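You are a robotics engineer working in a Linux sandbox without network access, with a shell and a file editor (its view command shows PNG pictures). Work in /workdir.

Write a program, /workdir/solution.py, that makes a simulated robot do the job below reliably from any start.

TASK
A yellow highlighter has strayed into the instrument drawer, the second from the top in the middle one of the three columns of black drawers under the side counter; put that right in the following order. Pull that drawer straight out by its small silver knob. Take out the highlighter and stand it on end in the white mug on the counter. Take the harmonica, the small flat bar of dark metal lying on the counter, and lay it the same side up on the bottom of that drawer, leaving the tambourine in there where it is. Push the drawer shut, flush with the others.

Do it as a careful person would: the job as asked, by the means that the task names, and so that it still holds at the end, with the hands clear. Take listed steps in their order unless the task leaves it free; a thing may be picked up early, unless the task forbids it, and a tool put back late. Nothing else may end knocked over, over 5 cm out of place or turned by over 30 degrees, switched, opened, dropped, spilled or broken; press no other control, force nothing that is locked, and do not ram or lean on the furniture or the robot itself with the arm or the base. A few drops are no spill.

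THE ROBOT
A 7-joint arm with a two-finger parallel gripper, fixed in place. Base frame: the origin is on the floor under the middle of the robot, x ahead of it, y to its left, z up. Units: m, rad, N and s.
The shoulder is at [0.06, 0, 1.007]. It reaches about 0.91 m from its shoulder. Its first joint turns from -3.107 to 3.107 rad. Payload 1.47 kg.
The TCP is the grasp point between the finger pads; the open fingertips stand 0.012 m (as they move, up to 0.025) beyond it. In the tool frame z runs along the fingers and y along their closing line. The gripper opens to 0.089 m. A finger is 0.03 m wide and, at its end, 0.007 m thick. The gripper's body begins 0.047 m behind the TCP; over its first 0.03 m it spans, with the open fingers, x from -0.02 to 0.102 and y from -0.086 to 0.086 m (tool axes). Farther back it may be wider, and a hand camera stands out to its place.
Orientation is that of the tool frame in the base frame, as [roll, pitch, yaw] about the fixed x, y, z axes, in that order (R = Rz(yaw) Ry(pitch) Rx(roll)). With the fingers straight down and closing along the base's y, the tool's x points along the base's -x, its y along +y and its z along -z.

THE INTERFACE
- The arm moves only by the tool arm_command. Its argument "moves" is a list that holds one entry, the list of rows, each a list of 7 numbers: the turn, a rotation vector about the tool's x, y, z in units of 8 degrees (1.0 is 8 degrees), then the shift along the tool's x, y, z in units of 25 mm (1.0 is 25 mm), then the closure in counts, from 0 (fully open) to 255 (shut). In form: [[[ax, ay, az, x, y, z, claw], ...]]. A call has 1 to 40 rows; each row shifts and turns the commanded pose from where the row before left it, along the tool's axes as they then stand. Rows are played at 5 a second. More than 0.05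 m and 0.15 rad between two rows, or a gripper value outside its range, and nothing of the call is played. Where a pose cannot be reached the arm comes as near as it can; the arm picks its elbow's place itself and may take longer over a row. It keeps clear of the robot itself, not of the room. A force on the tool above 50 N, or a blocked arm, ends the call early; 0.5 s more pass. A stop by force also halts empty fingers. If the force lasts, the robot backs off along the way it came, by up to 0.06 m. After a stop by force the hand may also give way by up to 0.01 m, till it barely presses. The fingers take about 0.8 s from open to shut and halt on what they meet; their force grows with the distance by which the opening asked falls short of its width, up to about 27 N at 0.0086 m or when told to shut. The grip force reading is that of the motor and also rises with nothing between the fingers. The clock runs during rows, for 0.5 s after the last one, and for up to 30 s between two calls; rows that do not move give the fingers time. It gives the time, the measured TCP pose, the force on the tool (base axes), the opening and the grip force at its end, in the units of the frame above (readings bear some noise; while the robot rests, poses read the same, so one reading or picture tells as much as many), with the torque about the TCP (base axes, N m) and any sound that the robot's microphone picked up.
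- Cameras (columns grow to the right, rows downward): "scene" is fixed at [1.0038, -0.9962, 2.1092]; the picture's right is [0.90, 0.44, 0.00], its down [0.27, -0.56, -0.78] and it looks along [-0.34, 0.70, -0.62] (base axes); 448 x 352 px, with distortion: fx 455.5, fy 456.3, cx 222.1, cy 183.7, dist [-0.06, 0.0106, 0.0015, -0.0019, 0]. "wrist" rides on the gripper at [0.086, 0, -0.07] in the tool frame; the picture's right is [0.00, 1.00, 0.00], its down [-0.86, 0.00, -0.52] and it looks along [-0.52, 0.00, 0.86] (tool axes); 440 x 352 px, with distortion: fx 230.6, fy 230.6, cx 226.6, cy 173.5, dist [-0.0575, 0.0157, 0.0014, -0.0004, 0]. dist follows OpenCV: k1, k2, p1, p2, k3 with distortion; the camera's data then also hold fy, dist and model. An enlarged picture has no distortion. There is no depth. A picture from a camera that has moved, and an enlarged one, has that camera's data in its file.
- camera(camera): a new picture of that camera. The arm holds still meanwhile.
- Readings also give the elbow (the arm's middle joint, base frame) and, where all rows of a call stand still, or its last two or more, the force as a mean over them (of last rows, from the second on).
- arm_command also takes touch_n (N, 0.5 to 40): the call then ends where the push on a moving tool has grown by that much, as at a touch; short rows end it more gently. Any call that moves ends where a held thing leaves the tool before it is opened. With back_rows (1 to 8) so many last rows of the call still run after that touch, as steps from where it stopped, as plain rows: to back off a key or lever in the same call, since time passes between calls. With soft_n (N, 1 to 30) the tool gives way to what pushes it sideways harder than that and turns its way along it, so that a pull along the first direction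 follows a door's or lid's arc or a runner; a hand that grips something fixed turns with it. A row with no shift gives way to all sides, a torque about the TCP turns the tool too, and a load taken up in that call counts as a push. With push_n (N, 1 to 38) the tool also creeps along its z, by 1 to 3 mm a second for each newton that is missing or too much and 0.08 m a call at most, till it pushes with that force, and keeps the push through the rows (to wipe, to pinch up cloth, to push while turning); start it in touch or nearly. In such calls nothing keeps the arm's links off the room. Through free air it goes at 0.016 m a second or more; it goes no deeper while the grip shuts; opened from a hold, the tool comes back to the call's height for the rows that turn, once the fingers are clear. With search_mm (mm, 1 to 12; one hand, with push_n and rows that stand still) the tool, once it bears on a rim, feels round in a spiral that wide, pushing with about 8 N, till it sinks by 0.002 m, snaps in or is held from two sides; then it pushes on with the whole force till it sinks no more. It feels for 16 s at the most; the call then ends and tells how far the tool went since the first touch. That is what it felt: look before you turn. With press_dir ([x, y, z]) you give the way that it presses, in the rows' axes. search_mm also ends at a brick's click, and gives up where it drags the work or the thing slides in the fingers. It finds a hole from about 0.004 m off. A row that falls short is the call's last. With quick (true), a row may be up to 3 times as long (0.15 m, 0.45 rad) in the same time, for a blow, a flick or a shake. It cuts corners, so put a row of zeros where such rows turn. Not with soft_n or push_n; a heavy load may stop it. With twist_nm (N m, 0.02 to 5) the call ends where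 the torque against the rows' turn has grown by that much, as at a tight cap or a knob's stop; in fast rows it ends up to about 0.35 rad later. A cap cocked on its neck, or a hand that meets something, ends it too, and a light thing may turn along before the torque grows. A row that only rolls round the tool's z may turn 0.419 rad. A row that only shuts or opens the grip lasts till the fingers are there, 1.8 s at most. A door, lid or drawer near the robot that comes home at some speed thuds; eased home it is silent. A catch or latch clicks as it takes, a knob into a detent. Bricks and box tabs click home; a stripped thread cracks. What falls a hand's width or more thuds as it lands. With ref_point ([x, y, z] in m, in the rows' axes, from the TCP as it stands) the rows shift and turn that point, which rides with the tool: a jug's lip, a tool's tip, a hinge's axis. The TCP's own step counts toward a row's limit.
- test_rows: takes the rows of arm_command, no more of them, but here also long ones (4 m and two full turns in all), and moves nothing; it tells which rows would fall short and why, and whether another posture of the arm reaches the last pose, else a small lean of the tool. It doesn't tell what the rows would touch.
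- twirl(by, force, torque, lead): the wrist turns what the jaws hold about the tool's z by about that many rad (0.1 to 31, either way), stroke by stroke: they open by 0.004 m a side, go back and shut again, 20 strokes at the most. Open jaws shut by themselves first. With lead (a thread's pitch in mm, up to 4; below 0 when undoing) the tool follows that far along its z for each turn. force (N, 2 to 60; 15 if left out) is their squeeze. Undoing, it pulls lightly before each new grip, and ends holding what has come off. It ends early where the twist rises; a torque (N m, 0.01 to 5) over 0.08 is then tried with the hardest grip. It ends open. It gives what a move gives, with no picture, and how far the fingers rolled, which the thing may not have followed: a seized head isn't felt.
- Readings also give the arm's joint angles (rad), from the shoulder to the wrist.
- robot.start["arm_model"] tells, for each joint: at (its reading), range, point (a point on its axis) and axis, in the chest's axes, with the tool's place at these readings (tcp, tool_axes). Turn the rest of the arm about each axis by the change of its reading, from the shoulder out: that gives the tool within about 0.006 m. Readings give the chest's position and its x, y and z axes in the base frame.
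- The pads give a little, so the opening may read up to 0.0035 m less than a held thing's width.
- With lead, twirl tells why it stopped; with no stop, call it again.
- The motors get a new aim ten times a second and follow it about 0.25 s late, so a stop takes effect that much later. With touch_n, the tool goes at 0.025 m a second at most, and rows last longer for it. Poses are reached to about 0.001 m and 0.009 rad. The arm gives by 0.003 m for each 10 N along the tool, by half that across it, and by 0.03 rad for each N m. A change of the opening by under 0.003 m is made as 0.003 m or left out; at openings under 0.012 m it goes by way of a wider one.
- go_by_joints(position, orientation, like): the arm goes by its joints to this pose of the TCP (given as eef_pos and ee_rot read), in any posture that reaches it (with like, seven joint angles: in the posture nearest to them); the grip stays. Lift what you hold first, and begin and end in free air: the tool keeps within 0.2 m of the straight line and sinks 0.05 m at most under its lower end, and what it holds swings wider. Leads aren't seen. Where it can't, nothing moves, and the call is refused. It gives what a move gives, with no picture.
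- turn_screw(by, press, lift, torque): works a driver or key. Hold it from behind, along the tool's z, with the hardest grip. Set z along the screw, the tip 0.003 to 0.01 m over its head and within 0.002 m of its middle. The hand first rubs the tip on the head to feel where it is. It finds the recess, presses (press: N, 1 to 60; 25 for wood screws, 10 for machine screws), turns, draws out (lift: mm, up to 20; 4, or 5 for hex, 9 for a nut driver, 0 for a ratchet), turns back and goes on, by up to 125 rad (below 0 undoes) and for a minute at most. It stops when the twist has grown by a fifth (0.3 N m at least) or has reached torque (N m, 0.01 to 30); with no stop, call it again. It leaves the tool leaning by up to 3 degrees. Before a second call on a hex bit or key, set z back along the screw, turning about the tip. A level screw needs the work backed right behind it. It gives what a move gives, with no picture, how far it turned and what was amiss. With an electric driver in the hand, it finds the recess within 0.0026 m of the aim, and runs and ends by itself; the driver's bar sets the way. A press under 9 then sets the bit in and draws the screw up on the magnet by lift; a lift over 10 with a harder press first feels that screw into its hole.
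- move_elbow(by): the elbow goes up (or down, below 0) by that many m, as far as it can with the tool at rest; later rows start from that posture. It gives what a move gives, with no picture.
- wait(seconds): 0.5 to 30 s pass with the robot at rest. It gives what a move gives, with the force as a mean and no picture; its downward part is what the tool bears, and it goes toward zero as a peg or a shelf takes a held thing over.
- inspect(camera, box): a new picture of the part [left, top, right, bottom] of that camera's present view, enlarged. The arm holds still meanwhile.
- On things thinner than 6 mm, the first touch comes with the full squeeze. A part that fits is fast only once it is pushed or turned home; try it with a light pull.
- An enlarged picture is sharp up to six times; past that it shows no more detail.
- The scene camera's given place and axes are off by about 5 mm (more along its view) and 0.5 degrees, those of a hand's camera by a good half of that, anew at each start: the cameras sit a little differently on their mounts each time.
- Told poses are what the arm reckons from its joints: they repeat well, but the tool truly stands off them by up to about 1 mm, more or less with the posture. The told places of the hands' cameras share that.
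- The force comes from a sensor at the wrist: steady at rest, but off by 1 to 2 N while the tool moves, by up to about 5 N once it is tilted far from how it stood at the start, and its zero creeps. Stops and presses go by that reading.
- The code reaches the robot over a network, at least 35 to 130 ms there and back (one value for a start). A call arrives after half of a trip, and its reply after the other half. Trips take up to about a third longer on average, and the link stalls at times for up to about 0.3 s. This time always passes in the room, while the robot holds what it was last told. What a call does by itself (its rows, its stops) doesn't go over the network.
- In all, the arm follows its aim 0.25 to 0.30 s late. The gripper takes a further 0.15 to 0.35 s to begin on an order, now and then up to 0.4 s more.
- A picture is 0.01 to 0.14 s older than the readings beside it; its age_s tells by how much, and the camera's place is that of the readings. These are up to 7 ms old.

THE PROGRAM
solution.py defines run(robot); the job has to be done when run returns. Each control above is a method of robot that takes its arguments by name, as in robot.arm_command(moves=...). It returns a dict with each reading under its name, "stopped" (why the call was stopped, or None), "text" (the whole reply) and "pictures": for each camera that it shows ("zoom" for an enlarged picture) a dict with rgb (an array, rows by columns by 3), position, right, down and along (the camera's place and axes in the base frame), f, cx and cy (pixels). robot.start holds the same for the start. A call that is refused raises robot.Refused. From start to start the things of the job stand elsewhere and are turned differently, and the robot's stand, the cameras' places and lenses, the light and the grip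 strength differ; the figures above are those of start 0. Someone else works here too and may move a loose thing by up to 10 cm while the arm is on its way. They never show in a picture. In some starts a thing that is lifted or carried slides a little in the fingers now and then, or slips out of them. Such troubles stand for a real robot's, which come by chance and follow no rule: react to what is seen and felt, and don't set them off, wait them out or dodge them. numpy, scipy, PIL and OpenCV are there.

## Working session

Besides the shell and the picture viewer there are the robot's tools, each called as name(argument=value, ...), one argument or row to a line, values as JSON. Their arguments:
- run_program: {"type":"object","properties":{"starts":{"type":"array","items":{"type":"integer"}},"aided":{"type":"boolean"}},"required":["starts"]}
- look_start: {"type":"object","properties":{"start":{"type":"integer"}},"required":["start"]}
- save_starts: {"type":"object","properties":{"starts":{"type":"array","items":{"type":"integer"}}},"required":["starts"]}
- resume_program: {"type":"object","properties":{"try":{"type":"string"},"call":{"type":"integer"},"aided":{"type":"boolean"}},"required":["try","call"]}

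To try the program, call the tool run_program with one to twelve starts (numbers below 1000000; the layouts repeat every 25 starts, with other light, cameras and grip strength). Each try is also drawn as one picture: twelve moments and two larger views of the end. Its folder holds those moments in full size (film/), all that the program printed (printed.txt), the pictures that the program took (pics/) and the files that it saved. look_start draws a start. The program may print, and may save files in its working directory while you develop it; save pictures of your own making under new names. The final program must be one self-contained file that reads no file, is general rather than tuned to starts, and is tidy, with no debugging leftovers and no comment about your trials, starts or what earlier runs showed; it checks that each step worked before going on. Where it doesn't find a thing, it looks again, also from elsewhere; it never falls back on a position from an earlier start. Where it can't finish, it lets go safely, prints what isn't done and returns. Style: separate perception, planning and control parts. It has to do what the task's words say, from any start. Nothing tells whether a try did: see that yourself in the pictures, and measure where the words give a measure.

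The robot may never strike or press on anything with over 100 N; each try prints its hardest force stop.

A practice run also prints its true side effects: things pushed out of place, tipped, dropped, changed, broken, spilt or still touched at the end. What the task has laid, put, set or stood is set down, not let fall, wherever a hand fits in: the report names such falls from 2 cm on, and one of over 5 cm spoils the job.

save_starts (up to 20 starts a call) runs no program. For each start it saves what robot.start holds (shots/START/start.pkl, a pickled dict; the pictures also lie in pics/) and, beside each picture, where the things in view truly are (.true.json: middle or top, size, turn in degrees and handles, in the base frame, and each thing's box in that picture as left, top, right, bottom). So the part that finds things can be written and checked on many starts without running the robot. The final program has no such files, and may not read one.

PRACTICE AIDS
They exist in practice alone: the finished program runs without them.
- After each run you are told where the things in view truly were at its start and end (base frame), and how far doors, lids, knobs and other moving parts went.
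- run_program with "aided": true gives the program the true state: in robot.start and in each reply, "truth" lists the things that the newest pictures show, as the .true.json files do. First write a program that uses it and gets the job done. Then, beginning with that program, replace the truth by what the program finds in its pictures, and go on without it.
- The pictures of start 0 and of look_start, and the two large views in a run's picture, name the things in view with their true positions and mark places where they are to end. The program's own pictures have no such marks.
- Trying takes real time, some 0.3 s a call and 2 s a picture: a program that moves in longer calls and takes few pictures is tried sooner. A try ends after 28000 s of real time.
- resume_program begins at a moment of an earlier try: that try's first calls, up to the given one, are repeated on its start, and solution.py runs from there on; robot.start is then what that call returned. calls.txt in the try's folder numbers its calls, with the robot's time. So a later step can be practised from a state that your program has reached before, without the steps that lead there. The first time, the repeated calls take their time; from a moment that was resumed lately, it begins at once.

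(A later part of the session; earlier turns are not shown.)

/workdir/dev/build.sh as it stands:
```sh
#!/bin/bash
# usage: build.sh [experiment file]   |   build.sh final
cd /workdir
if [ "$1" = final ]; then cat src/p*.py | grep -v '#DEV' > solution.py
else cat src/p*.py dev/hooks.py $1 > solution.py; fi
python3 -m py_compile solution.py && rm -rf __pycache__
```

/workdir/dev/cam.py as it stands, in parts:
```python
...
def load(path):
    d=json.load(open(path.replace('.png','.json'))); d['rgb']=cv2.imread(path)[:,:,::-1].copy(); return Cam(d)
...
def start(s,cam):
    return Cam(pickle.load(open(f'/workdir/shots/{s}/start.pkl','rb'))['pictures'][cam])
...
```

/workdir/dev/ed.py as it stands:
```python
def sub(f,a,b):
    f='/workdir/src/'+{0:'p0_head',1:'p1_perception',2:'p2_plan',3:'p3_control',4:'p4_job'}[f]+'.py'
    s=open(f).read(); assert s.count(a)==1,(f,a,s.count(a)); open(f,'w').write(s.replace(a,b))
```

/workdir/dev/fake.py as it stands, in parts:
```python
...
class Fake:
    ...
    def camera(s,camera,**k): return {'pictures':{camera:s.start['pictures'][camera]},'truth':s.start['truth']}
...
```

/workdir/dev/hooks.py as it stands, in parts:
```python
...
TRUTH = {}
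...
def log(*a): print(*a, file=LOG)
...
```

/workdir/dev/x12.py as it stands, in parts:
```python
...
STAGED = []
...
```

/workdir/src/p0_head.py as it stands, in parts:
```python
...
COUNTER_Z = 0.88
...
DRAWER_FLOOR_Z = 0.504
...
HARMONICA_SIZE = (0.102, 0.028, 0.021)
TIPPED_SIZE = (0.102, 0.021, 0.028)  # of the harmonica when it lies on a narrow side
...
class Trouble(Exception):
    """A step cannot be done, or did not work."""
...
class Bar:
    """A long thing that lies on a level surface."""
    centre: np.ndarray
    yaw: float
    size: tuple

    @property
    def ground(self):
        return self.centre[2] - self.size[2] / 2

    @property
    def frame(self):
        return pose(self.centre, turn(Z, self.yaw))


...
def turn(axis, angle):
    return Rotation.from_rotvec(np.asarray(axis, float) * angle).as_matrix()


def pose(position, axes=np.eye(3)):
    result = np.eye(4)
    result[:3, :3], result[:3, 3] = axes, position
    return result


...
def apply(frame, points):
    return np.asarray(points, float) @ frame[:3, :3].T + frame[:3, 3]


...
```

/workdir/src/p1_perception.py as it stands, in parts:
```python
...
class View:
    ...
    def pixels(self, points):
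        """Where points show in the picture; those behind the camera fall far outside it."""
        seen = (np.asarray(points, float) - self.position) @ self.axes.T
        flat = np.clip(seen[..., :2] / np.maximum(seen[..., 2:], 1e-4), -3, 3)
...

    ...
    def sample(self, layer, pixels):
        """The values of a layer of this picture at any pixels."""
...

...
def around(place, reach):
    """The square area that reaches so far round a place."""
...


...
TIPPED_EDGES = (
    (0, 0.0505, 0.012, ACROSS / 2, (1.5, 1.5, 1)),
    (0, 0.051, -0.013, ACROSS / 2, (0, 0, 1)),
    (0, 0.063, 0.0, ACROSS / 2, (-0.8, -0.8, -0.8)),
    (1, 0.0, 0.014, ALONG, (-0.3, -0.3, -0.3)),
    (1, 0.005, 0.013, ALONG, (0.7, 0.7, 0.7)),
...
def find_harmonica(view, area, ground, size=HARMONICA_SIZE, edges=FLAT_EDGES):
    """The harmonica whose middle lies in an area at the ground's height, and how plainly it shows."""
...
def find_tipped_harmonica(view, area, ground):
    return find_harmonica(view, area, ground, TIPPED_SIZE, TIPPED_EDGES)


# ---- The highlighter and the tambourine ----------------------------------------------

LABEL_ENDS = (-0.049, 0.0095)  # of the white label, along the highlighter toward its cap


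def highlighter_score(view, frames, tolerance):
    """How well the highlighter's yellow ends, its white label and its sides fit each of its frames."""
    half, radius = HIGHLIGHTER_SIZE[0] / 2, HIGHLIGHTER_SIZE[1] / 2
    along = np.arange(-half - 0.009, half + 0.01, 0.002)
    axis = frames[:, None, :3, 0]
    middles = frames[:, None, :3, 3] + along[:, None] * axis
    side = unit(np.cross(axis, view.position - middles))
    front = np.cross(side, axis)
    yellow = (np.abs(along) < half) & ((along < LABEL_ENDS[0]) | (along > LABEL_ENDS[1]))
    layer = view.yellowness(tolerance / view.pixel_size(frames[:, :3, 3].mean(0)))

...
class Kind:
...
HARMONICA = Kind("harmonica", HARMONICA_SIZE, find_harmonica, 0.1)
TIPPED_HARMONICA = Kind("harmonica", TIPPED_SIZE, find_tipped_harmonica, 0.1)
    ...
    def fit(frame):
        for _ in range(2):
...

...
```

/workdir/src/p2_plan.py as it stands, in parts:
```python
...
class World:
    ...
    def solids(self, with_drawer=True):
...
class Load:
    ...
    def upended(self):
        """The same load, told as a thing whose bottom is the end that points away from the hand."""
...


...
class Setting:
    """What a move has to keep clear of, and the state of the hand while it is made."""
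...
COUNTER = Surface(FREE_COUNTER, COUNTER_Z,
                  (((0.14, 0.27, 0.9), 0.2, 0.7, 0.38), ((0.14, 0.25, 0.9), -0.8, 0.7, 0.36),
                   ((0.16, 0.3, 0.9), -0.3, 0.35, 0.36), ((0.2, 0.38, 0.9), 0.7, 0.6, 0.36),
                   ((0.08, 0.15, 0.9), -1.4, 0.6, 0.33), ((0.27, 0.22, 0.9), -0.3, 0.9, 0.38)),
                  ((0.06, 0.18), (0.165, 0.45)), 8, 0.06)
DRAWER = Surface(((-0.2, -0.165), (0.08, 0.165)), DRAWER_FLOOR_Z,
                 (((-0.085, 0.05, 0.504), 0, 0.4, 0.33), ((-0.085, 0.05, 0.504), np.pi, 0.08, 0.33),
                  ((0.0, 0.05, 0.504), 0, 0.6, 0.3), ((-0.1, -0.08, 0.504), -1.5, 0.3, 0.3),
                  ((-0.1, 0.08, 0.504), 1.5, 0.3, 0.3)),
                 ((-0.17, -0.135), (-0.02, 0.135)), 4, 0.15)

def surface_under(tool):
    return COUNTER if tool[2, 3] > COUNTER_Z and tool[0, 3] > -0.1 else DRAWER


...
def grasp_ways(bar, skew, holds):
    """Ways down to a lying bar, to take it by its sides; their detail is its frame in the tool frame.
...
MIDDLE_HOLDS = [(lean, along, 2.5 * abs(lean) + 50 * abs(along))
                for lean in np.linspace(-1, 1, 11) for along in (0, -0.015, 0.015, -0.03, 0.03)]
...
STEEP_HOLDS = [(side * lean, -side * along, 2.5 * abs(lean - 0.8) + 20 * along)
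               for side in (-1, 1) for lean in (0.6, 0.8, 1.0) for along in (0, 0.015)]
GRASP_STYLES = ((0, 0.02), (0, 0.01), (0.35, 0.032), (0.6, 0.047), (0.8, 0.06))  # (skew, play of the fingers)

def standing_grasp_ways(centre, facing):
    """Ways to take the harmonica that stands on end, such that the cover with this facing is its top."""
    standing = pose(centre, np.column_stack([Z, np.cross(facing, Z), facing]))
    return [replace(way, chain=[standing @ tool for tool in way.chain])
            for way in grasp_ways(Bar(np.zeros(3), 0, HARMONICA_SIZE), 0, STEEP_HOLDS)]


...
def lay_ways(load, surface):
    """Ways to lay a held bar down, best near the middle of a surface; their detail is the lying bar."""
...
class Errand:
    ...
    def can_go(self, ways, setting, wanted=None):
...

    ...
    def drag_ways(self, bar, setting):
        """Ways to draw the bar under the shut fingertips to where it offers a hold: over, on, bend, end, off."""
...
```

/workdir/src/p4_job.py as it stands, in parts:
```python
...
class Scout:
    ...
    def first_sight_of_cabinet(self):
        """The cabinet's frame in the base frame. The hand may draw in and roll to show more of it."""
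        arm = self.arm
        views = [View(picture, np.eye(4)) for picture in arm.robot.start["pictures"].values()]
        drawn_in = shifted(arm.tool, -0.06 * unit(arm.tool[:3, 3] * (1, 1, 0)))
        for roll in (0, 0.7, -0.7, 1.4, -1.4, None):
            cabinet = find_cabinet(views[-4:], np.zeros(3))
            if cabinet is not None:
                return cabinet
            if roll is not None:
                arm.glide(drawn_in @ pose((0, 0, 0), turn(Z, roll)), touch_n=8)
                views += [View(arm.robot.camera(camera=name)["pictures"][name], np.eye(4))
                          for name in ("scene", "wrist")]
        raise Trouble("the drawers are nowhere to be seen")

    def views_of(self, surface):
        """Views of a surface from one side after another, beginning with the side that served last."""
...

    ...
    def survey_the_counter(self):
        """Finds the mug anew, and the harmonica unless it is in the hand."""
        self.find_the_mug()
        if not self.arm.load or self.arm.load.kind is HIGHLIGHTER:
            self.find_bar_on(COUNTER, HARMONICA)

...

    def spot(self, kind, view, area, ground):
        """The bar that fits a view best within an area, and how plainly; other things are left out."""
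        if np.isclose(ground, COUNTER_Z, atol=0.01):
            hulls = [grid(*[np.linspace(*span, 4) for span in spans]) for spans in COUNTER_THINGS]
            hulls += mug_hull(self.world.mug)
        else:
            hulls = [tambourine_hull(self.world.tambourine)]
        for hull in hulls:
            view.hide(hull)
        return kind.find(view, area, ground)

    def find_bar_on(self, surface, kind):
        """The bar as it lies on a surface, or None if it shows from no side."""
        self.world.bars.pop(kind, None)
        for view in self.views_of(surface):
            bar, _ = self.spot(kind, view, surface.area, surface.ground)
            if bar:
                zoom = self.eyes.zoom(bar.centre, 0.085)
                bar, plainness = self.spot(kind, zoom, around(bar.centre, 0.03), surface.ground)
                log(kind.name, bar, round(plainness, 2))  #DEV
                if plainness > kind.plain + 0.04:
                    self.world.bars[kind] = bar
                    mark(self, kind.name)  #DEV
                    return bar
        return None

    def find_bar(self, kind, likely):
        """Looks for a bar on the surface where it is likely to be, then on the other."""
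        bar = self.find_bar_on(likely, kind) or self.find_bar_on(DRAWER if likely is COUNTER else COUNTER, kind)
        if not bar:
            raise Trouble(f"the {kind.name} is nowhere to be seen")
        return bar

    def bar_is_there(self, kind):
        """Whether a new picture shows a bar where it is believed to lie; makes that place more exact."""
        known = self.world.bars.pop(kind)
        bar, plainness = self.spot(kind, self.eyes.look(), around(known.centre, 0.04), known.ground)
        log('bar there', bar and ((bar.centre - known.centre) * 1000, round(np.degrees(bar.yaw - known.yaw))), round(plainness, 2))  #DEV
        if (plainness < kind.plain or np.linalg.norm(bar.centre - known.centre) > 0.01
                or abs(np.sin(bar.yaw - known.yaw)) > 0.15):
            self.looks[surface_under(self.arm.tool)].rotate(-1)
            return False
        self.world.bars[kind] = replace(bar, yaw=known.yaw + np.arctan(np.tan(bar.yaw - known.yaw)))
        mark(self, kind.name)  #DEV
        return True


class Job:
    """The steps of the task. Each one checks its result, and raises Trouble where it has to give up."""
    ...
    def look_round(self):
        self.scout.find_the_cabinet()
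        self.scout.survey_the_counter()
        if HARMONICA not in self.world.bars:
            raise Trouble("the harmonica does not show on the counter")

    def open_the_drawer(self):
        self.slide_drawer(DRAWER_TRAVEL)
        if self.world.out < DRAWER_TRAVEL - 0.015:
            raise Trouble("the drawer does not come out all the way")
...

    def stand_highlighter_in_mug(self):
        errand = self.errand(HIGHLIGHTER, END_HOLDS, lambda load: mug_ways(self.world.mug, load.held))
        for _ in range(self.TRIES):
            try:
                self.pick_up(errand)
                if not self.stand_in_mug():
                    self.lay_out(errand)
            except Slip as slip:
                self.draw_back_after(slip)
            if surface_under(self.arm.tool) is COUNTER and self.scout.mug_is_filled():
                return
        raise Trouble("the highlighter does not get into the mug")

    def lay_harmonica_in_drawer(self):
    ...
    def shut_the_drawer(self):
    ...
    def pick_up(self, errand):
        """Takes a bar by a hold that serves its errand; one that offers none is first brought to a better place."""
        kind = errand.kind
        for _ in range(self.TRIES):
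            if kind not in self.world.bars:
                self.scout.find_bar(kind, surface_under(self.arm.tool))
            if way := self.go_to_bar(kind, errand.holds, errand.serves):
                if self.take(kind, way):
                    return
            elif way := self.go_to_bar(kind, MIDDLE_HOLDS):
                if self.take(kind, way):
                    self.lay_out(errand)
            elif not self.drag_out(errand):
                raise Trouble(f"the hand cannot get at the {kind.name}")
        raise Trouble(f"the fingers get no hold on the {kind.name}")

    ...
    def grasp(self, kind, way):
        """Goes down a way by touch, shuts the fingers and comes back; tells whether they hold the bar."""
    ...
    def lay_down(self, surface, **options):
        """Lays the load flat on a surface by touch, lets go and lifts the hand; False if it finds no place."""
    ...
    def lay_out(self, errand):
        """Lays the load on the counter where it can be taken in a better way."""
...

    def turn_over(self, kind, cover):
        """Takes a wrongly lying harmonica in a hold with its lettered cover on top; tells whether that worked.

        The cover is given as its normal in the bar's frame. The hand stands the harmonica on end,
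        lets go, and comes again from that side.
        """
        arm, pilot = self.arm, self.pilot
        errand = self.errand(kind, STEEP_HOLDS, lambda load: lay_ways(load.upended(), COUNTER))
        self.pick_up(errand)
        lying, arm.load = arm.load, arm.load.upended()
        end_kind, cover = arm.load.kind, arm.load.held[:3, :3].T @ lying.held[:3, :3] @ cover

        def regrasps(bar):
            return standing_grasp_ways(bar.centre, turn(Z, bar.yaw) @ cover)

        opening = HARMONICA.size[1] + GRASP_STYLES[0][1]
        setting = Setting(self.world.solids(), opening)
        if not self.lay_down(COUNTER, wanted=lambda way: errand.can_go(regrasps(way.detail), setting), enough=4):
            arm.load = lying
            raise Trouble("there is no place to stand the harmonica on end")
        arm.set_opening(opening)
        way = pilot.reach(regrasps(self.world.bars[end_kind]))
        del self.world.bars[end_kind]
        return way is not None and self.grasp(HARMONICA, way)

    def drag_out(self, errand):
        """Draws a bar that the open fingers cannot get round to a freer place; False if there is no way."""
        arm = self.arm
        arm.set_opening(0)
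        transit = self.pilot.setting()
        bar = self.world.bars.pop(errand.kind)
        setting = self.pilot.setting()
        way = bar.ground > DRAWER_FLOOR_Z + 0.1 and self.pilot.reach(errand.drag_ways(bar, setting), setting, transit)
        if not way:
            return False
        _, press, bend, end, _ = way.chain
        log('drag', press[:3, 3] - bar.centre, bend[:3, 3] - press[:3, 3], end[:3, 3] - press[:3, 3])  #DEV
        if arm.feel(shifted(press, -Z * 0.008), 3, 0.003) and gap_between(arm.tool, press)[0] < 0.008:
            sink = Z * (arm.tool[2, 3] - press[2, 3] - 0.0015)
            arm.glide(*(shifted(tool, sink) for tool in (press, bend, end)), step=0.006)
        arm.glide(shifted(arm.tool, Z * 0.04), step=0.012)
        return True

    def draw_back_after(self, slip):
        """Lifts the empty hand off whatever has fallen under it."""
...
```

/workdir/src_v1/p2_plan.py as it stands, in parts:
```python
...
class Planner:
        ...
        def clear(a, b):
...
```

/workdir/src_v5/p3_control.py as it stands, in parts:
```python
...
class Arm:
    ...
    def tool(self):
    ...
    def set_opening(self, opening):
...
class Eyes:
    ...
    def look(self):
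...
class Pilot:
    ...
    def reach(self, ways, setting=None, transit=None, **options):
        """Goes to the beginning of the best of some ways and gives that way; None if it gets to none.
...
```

```bash
cd /workdir; grep -n "\.ground" src/*.py | cut -c1-170; python3 - <<'E'
import sys; sys.path.insert(0,'dev')
from ed import sub
sub(0,'''    @property
    def ground(self):
        return self.centre[2] - self.size[2] / 2

''','')
sub(1,'''    return find_harmonica(view, area, ground, TIPPED_SIZE, TIPPED_EDGES)
''','''    return find_harmonica(view, area, ground, TIPPED_SIZE, TIPPED_EDGES)


def cover_in_view(view, bar):
    """The normal, in the bar's frame, of the harmonica's cover that faces the camera."""
    return Y * np.sign(bar.frame[:3, 1] @ (view.position - bar.centre)) if bar.size == TIPPED_SIZE else Z


def shows_lettering(view, bar, cover):
    """Whether a cover has fine strokes in its middle and none at its ends, as only the upper one has."""
    along, across = np.arange(-0.042, 0.0421, 0.0004), np.arange(-0.008, 0.0081, 0.0004)
    patch = cover * HARMONICA_SIZE[2] / 2 + along[:, None, None] * X + across[:, None] * np.cross(cover, X)
    tones = np.log(view.sample(view.grey, view.pixels(apply(bar.frame, patch))) + 10)
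    strokes = np.abs(ndimage.gaussian_filter(tones, (1, 3)) - ndimage.gaussian_filter(tones, (5, 3)))
    middle, ends = (np.median(strokes[part], axis=0) for part in (np.abs(along) < 0.019, np.abs(along) > 0.026))
    log('lettering', ndimage.minimum_filter1d(middle / (ends + 0.002), 11, mode="constant").max().round(1))  #DEV
    return ndimage.minimum_filter1d(middle / (ends + 0.002), 11, mode="constant").max() > 1.3
''')
sub(2,'''def surface_under(tool):
    return COUNTER if tool[2, 3] > COUNTER_Z and tool[0, 3] > -0.1 else DRAWER''','''def surface_under(frame):
    return COUNTER if frame[2, 3] > COUNTER_Z and frame[0, 3] > -0.1 else DRAWER''')
sub(4,'''    def spot(self, kind, view, area, ground):
        """The bar that fits a view best within an area, and how plainly; other things are left out."""
        if np.isclose(ground, COUNTER_Z, atol=0.01):
''','''    def spot(self, kind, view, surface, area):
        """The bar that fits a view best within an area, and how plainly; other things are left out."""
        if surface is COUNTER:
''')
sub(4,'''        return kind.find(view, area, ground)
''','''        return kind.find(view, area, surface.ground)
''')
sub(4,'''self.spot(kind, view, surface.area, surface.ground)''','''self.spot(kind, view, surface, surface.area)''')
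sub(4,'''self.spot(kind, zoom, around(bar.centre, 0.03), surface.ground)''','''self.spot(kind, zoom, surface, around(bar.centre, 0.03))''')
sub(4,'''self.spot(kind, self.eyes.look(), around(known.centre, 0.04), known.ground)''','''self.spot(kind, self.eyes.look(), surface_under(known.frame), around(known.centre, 0.04))''')
sub(4,'''        way = bar.ground > DRAWER_FLOOR_Z + 0.1 and self.pilot.reach(errand.drag_ways(bar, setting), setting, transit)
''','''        on_counter = surface_under(bar.frame) is COUNTER
        way = on_counter and self.pilot.reach(errand.drag_ways(bar, setting), setting, transit)
''')
sub(4,'''    def find_bar(self, kind, likely):
        """Looks for a bar on the surface where it is likely to be, then on the other."""
        bar = self.find_bar_on(likely, kind) or self.find_bar_on(DRAWER if likely is COUNTER else COUNTER, kind)
        if not bar:
            raise Trouble(f"the {kind.name} is nowhere to be seen")
        return bar
''','''    def surfaces(self):
        """The surface under the hand, then the other one."""
        return (COUNTER, DRAWER) if surface_under(self.arm.tool) is COUNTER else (DRAWER, COUNTER)

    def find_bar(self, kind):
        if not any(self.find_bar_on(surface, kind) for surface in self.surfaces()):
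            raise Trouble(f"the {kind.name} is nowhere to be seen")

    def harmonica_sightings(self, surface):
        """(kind, bar, enlarged view) from each side that plainly shows the harmonica as flat or as tipped."""

        def fits(view, area):
            return sorted(((*self.spot(kind, view, surface, area), kind) for kind in (HARMONICA, TIPPED_HARMONICA)),
                          key=lambda fit: -fit[1])

        for view in self.views_of(surface):
            (rough, _, _), _ = fits(view, surface.area)
            zoom = self.eyes.zoom(rough.centre, 0.085)
            (bar, plainness, kind), (_, rival, _) = fits(zoom, around(rough.centre, 0.03))
            log('sighting', bar, round(plainness, 2), round(rival, 2))  #DEV
            if plainness > max(kind.plain, rival) + 0.04:
                yield kind, bar, zoom

    def find_fallen_harmonica(self):
        """Finds the harmonica however it lies; gives its kind and the normal of its lettered cover."""
        for surface in self.surfaces():
            kind = None
            for kind, bar, zoom in itertools.islice(self.harmonica_sightings(surface), 3):
                cover = cover_in_view(zoom, bar)
                if lettered := shows_lettering(zoom, bar, cover):
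                    break
            if kind:
                self.world.bars.pop(HARMONICA, None)
                self.world.bars[kind] = bar
                log('FALLEN', kind.size, bar, cover, lettered)  #DEV
                return kind, cover if lettered else -cover
        raise Trouble("the harmonica is nowhere to be seen")
''')
sub(4,'''                self.scout.find_bar(kind, surface_under(self.arm.tool))
''','''                self.scout.find_bar(kind)
''')
sub(4,'''            try:
                self.pick_up(errand)
                if not self.lay_down(DRAWER):
''','''            try:
                if HARMONICA not in self.world.bars:
                    self.right_the_harmonica(errand)
                self.pick_up(errand)
                if not self.lay_down(DRAWER):
''')
s=open('src/p4_job.py').read()
a=s.index('    def turn_over(self'); b=s.index('    def drag_out(self')
s=s[:a]+'''    def right_the_harmonica(self, errand):
        """Finds the harmonica after a fall, and turns it till its lettered cover is on top again."""
        for _ in range(self.TRIES):
            kind, cover = self.scout.find_fallen_harmonica()
            if cover @ Z > 0:
                return
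            self.take_by_cover(kind, cover)
            self.lay_out(errand)
        raise Trouble("the harmonica does not come to lie the right side up")

    def take_by_cover(self, kind, cover):
        """Gets a wrongly lying harmonica into the hand such that the cover with this normal is its top.

        The hand stands it on end on the counter, lets go, and comes again from the side of that cover.
        """
        arm, world = self.arm, self.world
        errand = self.errand(kind, STEEP_HOLDS, lambda load: lay_ways(load.upended(), COUNTER))
        self.pick_up(errand)
        lying, standing = arm.load, arm.load.upended()
        cover = standing.held[:3, :3].T @ lying.held[:3, :3] @ cover
        setting = Setting(world.solids(), HARMONICA.size[1] + GRASP_STYLES[0][1])
        arm.load = standing
        if not self.lay_down(COUNTER, enough=4,
                             wanted=lambda way: errand.can_go(standing_grasp_ways(way.detail, cover), setting)):
            arm.load = lying
            raise Trouble("there is no place to stand the harmonica on end")
        arm.set_opening(setting.opening)
        way = self.pilot.reach(standing_grasp_ways(world.bars[standing.kind], cover))
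        del world.bars[standing.kind]
        if not (way and self.grasp(HARMONICA, way)):
            raise Trouble("the fingers get no hold on the standing harmonica")

'''+s[b:]
open('src/p4_job.py','w').write(s)
sub(2,'''def standing_grasp_ways(centre, facing):
    """Ways to take the harmonica that stands on end, such that the cover with this facing is its top."""
    standing = pose(centre, np.column_stack([Z, np.cross(facing, Z), facing]))
''','''def standing_grasp_ways(bar, cover):
    """Ways to take the harmonica that stands on end, such that the cover with this normal is its top."""
    standing = bar.frame @ pose((0, 0, 0), np.column_stack([Z, np.cross(cover, Z), cover]))
''')
E
cat > dev/x13.py <<'E'
def quarter(job, kind, side):
    arm, pilot, world = job.arm, job.pilot, job.world
    new = TIPPED_HARMONICA if kind is HARMONICA else HARMONICA
    errand = job.errand(kind, STEEP_HOLDS, lambda load: lay_ways(load.upended(), COUNTER))
    job.pick_up(errand)
    lying, arm.load = arm.load, arm.load.upended()
    end_kind, cover = arm.load.kind, side * Y
    def regrasps(bar):
        facing = turn(Z, bar.yaw) @ cover; up = np.sign(lying.held[2, 0]) * -Z
        standing = pose(bar.centre, np.column_stack([up, np.cross(facing, up), facing]))
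        return [replace(way, chain=[standing @ tool for tool in way.chain]) for way in grasp_ways(Bar(np.zeros(3), 0, new.size), 0, STEEP_HOLDS)]
    opening = new.size[1] + 0.02; setting = Setting(world.solids(), opening)
    assert job.lay_down(COUNTER, wanted=lambda way: errand.can_go(regrasps(way.detail), setting), enough=4)
    arm.set_opening(opening); b = world.bars[end_kind]
    way = pilot.reach(regrasps(b)); del world.bars[end_kind]
    assert job.grasp(new, way)
    return new
def real_run(robot):
    job = Job(robot); job.look_round(); arm, pilot, world = job.arm, job.pilot, job.world
    job.open_the_drawer(); job.stand_highlighter_in_mug()
    rng = np.random.default_rng(int(robot.start['pictures']['scene']['f'] * 100))
    side, turns, surface = rng.choice([-1, 1]), TURNS or rng.choice([1, 1, 2]), (COUNTER, COUNTER, DRAWER)[rng.integers(3)]
    print('STAGE', side, turns, 'drawer' if surface is DRAWER else 'counter')
    kind = HARMONICA
    for k in range(turns):
        kind = quarter(job, kind, side)
        errand = job.errand(kind, MIDDLE_HOLDS, lambda load: lay_ways(load, DRAWER))
        if k < turns - 1 or surface is DRAWER: job.lay_out(errand)
    if not arm.load: job.pick_up(errand)
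    salt = rng.integers(1000)
    assert any(job.lay_down(surface, wanted=lambda way: hash((salt, *way.detail.centre.round(3), round(way.detail.yaw, 2))) % m == 0, enough=4) for m in (25, 8, 1))
    log('===== STAGED', world.bars[kind], 'cpu', time.process_time()); world.bars.clear(); t0 = arm.reading['clock']
    job.lay_harmonica_in_drawer(); print('TILT', TRUTH['harmonica']['tilt'], 'took', round(arm.reading['clock'] - t0)); job.shut_the_drawer()
TURNS = 0
E
sed -i 's/^TURNS = 0/TURNS = 2/' dev/x13.py; dev/build.sh dev/x13.py
```

```text
src/p2_plan.py:717:        bar = Bar(np.array([x, y, surface.ground + size[2] / 2]), yaw, size)
src/p4_job.py:134:            bar, _ = self.spot(kind, view, surface.area, surface.ground)
src/p4_job.py:137:                bar, plainness = self.spot(kind, zoom, around(bar.centre, 0.03), surface.ground)
src/p4_job.py:155:        bar, plainness = self.spot(kind, self.eyes.look(), around(known.centre, 0.04), known.ground)
src/p4_job.py:432:        way = bar.ground > DRAWER_FLOOR_Z + 0.1 and self.pilot.reach(errand.drag_ways(bar, setting), setting, transit)
```

run_program(
  starts=[60,61,68],
  aided=true,
)

```text
start 60: the program ran to its end; ended at 221 s after 72 calls; force stops 0; side effects: none; picture: runs/028_start60/film.png
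truly, at the start (base frame, m): centre second drawer middle [0.674, 0.363, 0.547], slid to 0.0 (shut 0.0, open 0.26); mug middle [0.526, 0.538, 0.927], turned -58.0 degrees; harmonica middle [0.374, 0.602, 0.89], turned -45.0 degrees; microphone channel fader middle [0.738, 0.124, 0.939], slid to -0.0 (shut 0.0, open 0.056)
truly, at the end (base frame, m): centre second drawer middle [0.491, 0.179, 0.547], slid to 0.26 (shut 0.0, open 0.26); highlighter middle [0.517, 0.554, 0.955], turned 99.0 degrees; mug middle [0.526, 0.538, 0.927], turned -58.0 degrees; harmonica middle [0.386, 0.57, 0.89], turned -58.0 degrees; highlighter cap middle [0.519, 0.554, 0.907], turned 99.0 degrees; corner first drawer middle [0.396, 0.642, 0.725], slid to 0.0 (shut 0.0, open 0.26); headphones middle [0.191, 0.856, 0.917], turned -25.0 degrees; water jug middle [0.655, 0.282, 1.01], turned -45.0 degrees; centre first drawer middle [0.675, 0.363, 0.725], slid to 0.0 (shut 0.0, open 0.26); red desk lamp middle [0.847, 0.405, 1.063], turned -45.0 degrees; corner second drawer middle [0.395, 0.642, 0.547], slid to 0.0 (shut 0.0, open 0.26)
truly, parts that move: centre second drawer slides from 0 (shut) to 260 (open) mm: 0 at the start, 0 to 260 on the way, 260 at the end; microphone channel fader slides from 0 (shut) to 56 (open) mm: -0 at the start, -0 to -0 on the way, -0 at the end; guitar channel fader slides from 0 (shut) to 56 (open) mm: -0 at the start, -0 to -0 on the way, -0 at the end; keys channel fader slides from 0 (shut) to 56 (open) mm: -0 at the start, -0 to -0 on the way, -0 at the end; computer channel fader slides from 0 (shut) to 56 (open) mm: -0 at the start, -0 to -0 on the way, -0 at the end; aux channel fader slides from 0 (shut) to 56 (open) mm: -0 at the start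, -0 to -0 on the way, -0 at the end; effects channel fader slides from 0 (shut) to 56 (open) mm: -0 at the start, -0 to -0 on the way, -0 at the end; centre first drawer slides from 0 (shut) to 260 (open) mm: 0 at the start, 0 to 0 on the way, 0 at the end
STAGE -1 2 counter
CRASH Slip('the harmonica slipped from the fingers')

start 61: the program ran to its end; ended at 464 s after 188 calls; force stops 0; side effects: none; picture: runs/028_start61/film.png
truly, at the start (base frame, m): centre second drawer middle [0.683, -0.321, 0.547], slid to 0.0 (shut 0.0, open 0.26); mug middle [0.602, 0.053, 0.927], turned -176.0 degrees; harmonica middle [0.726, 0.066, 0.89], turned 116.0 degrees; lid middle [0.612, -0.366, 1.137], turned -90.0 degrees; water jug middle [0.612, -0.364, 1.01], turned -90.0 degrees; microphone channel fader middle [0.56, -0.534, 0.939], slid to -0.0 (shut 0.0, open 0.056); microphone cable middle [0.673, -0.495, 1.023]; guitar channel fader middle [0.561, -0.565, 0.939], slid to -0.0 (shut 0.0, open 0.056)
truly, at the end (base frame, m): centre second drawer middle [0.683, -0.321, 0.547], slid to -0.0 (shut 0.0, open 0.26); highlighter middle [0.622, 0.051, 0.955], turned -10.0 degrees; mug middle [0.602, 0.053, 0.927], turned -176.0 degrees; harmonica middle [0.684, -0.218, 0.514], turned -90.0 degrees; water jug middle [0.612, -0.364, 1.01], turned -90.0 degrees; microphone channel fader middle [0.56, -0.534, 0.939], slid to -0.0 (shut 0.0, open 0.056); guitar channel fader middle [0.561, -0.565, 0.939], slid to -0.0 (shut 0.0, open 0.056); keys channel fader middle [0.563, -0.596, 0.939], slid to -0.0 (shut 0.0, open 0.056); computer channel fader middle [0.564, -0.627, 0.939], slid to -0.0 (shut 0.0, open 0.056); centre first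 drawer middle [0.684, -0.321, 0.725], slid to 0.0 (shut 0.0, open 0.26)
truly, parts that move: centre second drawer slides from 0 (shut) to 260 (open) mm: 0 at the start, 0 to 260 on the way, -0 at the end; microphone channel fader slides from 0 (shut) to 56 (open) mm: -0 at the start, -0 to -0 on the way, -0 at the end; guitar channel fader slides from 0 (shut) to 56 (open) mm: -0 at the start, -0 to -0 on the way, -0 at the end; keys channel fader slides from 0 (shut) to 56 (open) mm: -0 at the start, -0 to -0 on the way, -0 at the end; computer channel fader slides from 0 (shut) to 56 (open) mm: -0 at the start, -0 to -0 on the way, -0 at the end; centre first drawer slides from 0 (shut) to 260 (open) mm: 0 at the start, 0 to 0 on the way, 0 at the end; aux channel fader slides from 0 (shut) to 56 (open) mm: -0 at the start, -0 to -0 on the way, -0 at the end; guitar pan knob turns from 0 (shut) to 270 (open) degrees: 135 at the start, 135 to 135 on the way, 135 at the end
STAGE -1 2 counter
TILT 0 took 156

start 68: the program ran to its end; ended at 282 s after 106 calls; force stops 0; side effects: harmonica tipped; picture: runs/028_start68/film.png
truly, at the start (base frame, m): centre second drawer middle [0.71, 0.327, 0.547], slid to 0.0 (shut 0.0, open 0.26); mug middle [0.363, 0.536, 0.927], turned -171.0 degrees; harmonica middle [0.492, 0.499, 0.89], turned -126.0 degrees
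truly, at the end (base frame, m): centre second drawer middle [0.526, 0.143, 0.547], slid to 0.26 (shut 0.0, open 0.26); highlighter middle [0.381, 0.54, 0.955], turned 136.0 degrees; mug middle [0.363, 0.536, 0.927], turned -171.0 degrees; harmonica middle [0.557, 0.448, 0.89], turned 178.0 degrees; highlighter cap middle [0.382, 0.541, 0.907], turned 136.0 degrees; desk lamp button middle [0.779, 0.398, 0.902], slid to -0.0 (shut 0.0, open 0.002); water jug middle [0.69, 0.246, 1.01], turned -45.0 degrees; corner first drawer middle [0.431, 0.607, 0.725], slid to 0.0 (shut 0.0, open 0.26); centre first drawer middle [0.71, 0.328, 0.725], slid to 0.0 (shut 0.0, open 0.26); red desk lamp middle [0.882, 0.37, 1.063], turned -45.0 degrees; lid middle [0.691, 0.245, 1.137], turned -45.0 degrees; lid middle [0.836, 0.278, 0.927], turned -45.0 degrees; pick jar middle [0.836, 0.278, 0.905], turned -45.0 degrees; microphone cable middle [0.825, 0.197, 1.023]; microphone send knob middle [0.857, 0.18, 0.957], turned to 135.0 degrees (shut 0.0, open 270.0); microphone bass knob middle [0.878, 0.203, 0.961], turned to 135.0 degrees (shut 0.0, open 270.0)
truly, parts that move: centre second drawer slides from 0 (shut) to 260 (open) mm: 0 at the start, 0 to 260 on the way, 260 at the end; microphone channel fader slides from 0 (shut) to 56 (open) mm: -0 at the start, -0 to -0 on the way, -0 at the end; guitar channel fader slides from 0 (shut) to 56 (open) mm: -0 at the start, -0 to -0 on the way, -0 at the end; keys channel fader slides from 0 (shut) to 56 (open) mm: -0 at the start, -0 to -0 on the way, -0 at the end; computer channel fader slides from 0 (shut) to 56 (open) mm: -0 at the start, -0 to -0 on the way, -0 at the end; centre first drawer slides from 0 (shut) to 260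 (open) mm: 0 at the start, 0 to 0 on the way, 0 at the end; desk lamp button slides from 0 (shut) to 2 (open) mm: -0 at the start, -0 to -0 on the way, -0 at the end; corner first drawer slides from 0 (shut) to 260 (open) mm: 0 at the start, 0 to 0 on the way, 0 at the end
STAGE 1 2 counter
CRASH Slip('the harmonica slipped from the fingers')
```

```bash
cd /workdir; for s in 60 68; do echo == $s; grep -B8 Traceback runs/028_start$s/log.txt | cut -c1-190; done; echo; sed -n '/STAGED/,$p' runs/028_start61/log.txt | grep -v "^   t=\|shot\|route" | cut -c1-200; echo; echo "all slips:"; grep -H "left the tool" runs/0*/log.txt | sed 's/q \[.*\] stopped/ /' | cut -c6-150
```

```text
== 60
grasp 0.35 0.032 [ 0.     -0.      0.0245] 0.56
  shot 14 bar_is_there
bar there (array([-1.52, -0.48,  0.  ]), -2) 0.31
ERR harmonica [ 1.2 -0.2  0.5] -1.5
   t=212.1 p [0.0854 0.3325 0.9785] z [ 0.2   0.53 -0.82] F [ 0.4 -0.3  0.5] w 0.0603 0.0 q [ 0.89  0.41 -0.03  1.61  0.69  0.96  1.67]  
   t=215.9 p [0.1004 0.3707 0.9115] z [ 0.21  0.52 -0.83] F [ 0.2 -0.5  0.4] w 0.0603 0.0 q [0.94 0.55 0.01 1.59 0.72 0.81 1.65]  
   t=217.9 p [0.1002 0.3704 0.912 ] z [ 0.21  0.52 -0.83] F [-0.4 -0.1  2.6] w 0.0281 24.1 q [0.94 0.55 0.01 1.59 0.72 0.81 1.65]  
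   t=219.7 p [0.0876 0.3363 0.972 ] z [ 0.21  0.52 -0.83] F [ 0.4 -0.3  0.2] w 0.0 17.0 q [ 0.89  0.42 -0.01  1.61  0.68  0.93  1.68] stopped in row 7: the held thing left the tool; the comm
Traceback (most recent call last):
== 68
   t=266.4 p [0.0904 0.2108 0.9593] z [ 0.58  0.58 -0.57] F [-1.   1.3 -0.7] w 0.0479 0.1 q [ 0.38  0.35  0.21  1.88  1.25  0.75 -1.92]  
   t=268.4 p [0.0903 0.2104 0.9594] z [ 0.58  0.58 -0.57] F [-0.8  1.1 -0.6] w 0.0279 28.1 q [ 0.38  0.35  0.21  1.88  1.25  0.75 -1.92]  
   t=270.5 p [0.0418 0.1628 0.999 ] z [ 0.58  0.59 -0.57] F [-1.   1.7 -1.6] w 0.0279 27.7 q [ 0.29  0.19  0.16  1.98  1.19  0.91 -1.89]  
go 24 reach lay_down
 route (2, np.float64(0.07)) cpu 35.5
   t=275.0 p [-0.0726  0.1321  0.9795] z [ 0.24  0.01 -0.97] F [-1.3  0.9 -0.6] w 0.0279 28.3 q [ 0.37 -0.12  0.19  2.2   0.11  0.82 -2.07]  
   t=278.1 p [0.0998 0.2126 0.9699] z [ 0.4  -0.4  -0.83] F [-1.1  1.6 -1.1] w 0.0279 27.8 q [ 0.64  0.38  0.28  1.71 -0.8   0.83 -1.78]  
   t=280.0 p [0.0995 0.2156 0.9395] z [ 0.4  -0.4  -0.83] F [-1.   1.4 -0.5] w 0.0 21.8 q [ 0.65  0.41  0.27  1.74 -0.85  0.78 -1.71] stopped in row 7: the held thing left the tool; the comm
Traceback (most recent call last):

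===== STAGED Bar(centre=array([0.09  , 0.18  , 0.8905]), yaw=np.float64(2.356194490192345), size=(0.102, 0.028, 0.021)) cpu 37.213308931
go 12 reach views_of
TRUTH harmonica [0.09  0.177 0.89 ] 180
sighting Bar(centre=array([0.093 , 0.178 , 0.8905]), yaw=np.float64(2.354230994783851), size=(0.102, 0.028, 0.021)) 0.32 0.09
lettering 0.3
go 24 reach views_of
sighting Bar(centre=array([0.0925, 0.178 , 0.8905]), yaw=np.float64(2.3660119672348126), size=(0.102, 0.028, 0.021)) 0.28 0.06
lettering 0.3
go 60 reach views_of
sighting Bar(centre=array([0.092 , 0.177 , 0.8905]), yaw=np.float64(2.356194490192345), size=(0.102, 0.028, 0.021)) 0.3 0.07
lettering 0.4
FALLEN (0.102, 0.028, 0.021) Bar(centre=array([0.092 , 0.177 , 0.8905]), yaw=np.float64(2.356194490192345), size=(0.102, 0.028, 0.021)) [0. 0. 1.] False
go 18 go_to_bar pick_up
grasp 0 0.02 [-0.    -0.     0.028] -0.72
bar there (array([0., 2., 0.]), -2) 0.2
ERR harmonica [-0.5  0.5  0.5] -2.0
go 24 reach lay_down
lowered [ 0.5464  0.049  -2.3905]
go 30 reach take_by_cover
go 24 reach lay_down
lowered [-0.5334 -0.0636 -1.6122]
go 24 reach views_of
TRUTH harmonica [0.103 0.285 0.89 ] 0
sighting Bar(centre=array([0.1055, 0.2835, 0.8905]), yaw=np.float64(0.7853981633974483), size=(0.102, 0.028, 0.021)) 0.4 0.08
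lettering 26.0
FALLEN (0.102, 0.028, 0.021) Bar(centre=array([0.1055, 0.2835, 0.8905]), yaw=np.float64(0.7853981633974483), size=(0.102, 0.028, 0.021)) [0. 0. 1.] True
go 30 go_to_bar pick_up
grasp 0 0.02 [-0.      0.      0.0185] 0.2
bar there (array([0.48, 0.96, 0.  ]), 0) 0.31
ERR harmonica [ 0.4 -1.9  0.5] 0.1
go 42 reach lay_down
lowered [-0.8097 -0.6912  0.8587]
go 12 reach views_of
TRUTH harmonica [-0.112  0.103  0.514] 0
harmonica Bar(centre=array([-0.1075,  0.104 ,  0.5145]), yaw=np.float64(1.57275982220339), size=(0.102, 0.028, 0.021)) 0.31
ERR harmonica [ 2.1 -0.6  0.5] 0.2
go 36 reach face_the_knob
knob [-1.24  2.5  -0.5 ] 0.55 (0, 0.85)
out 0.0001001999897893846 True
go 12 reach shut_the_drawer
cpu 76.424090712

all slips:
016_start9/log.txt:   t=147.1 p [0.2    0.1773 0.9104] z [ 0.34 -0.18 -0.92] F [-0.4  1.3  0.1] w 0.0281 27.9   in row 1: the held thing left the
017_start11/log.txt:   t=155.5 p [0.1999 0.376  0.9857] z [ 0. -0. -1.] F [-0.2 -0.6 -0.1] w 0.0 20.0   in row 7: the held thing left the tool; t
017_start14/log.txt:   t=157.8 p [0.198  0.2112 0.9788] z [ 0.17 -0.36 -0.92] F [0.  0.5 0.2] w 0.0 18.7   in row 7: the held thing left the tool
018_start33/log.txt:   t=215.2 p [0.198  0.3178 0.984 ] z [ 0.21 -0.33 -0.92] F [-0.1 -0.1  0.1] w 0.0 16.5   in row 7: the held thing left the t
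027_start63/log.txt:   t=546.6 p [0.0901 0.4197 0.9862] z [ 0.  0. -1.] F [-0.4 -0.2  0.3] w 0.0 22.3   in row 7: the held thing left the tool; t
027_start64/log.txt:   t=155.8 p [0.1955 0.2286 0.9722] z [ 0.24 -0.51 -0.83] F [ 1.6 -2.3  1.6] w 0.0 21.3   in row 7: the held thing left the t
028_start60/log.txt:   t=219.7 p [0.0876 0.3363 0.972 ] z [ 0.21  0.52 -0.83] F [ 0.4 -0.3  0.2] w 0.0 17.0   in row 7: the held thing left the t
028_start68/log.txt:   t=280.0 p [0.0995 0.2156 0.9395] z [ 0.4  -0.4  -0.83] F [-1.   1.4 -0.5] w 0.0 21.8   in row 7: the held thing left the t
```

```bash
cd /workdir; python3 - <<'E'
s=open('dev/x13.py').read()
a=s.index("    for k in range(turns):"); b=s.index("    log('===== STAGED'")
body=''.join('    '+l+'\n' for l in s[a:b].splitlines())
s=s[:a]+"    try:\n"+body+"    except Slip as slip: job.draw_back_after(slip)\n"+s[b:]
s=s.replace("world.bars[kind], 'cpu'","world.bars.get(kind), 'cpu'").replace("TURNS = 2","TURNS = 0")
open('dev/x13.py','w').write(s)
E
dev/build.sh dev/x13.py
```

```text
(no output)
```

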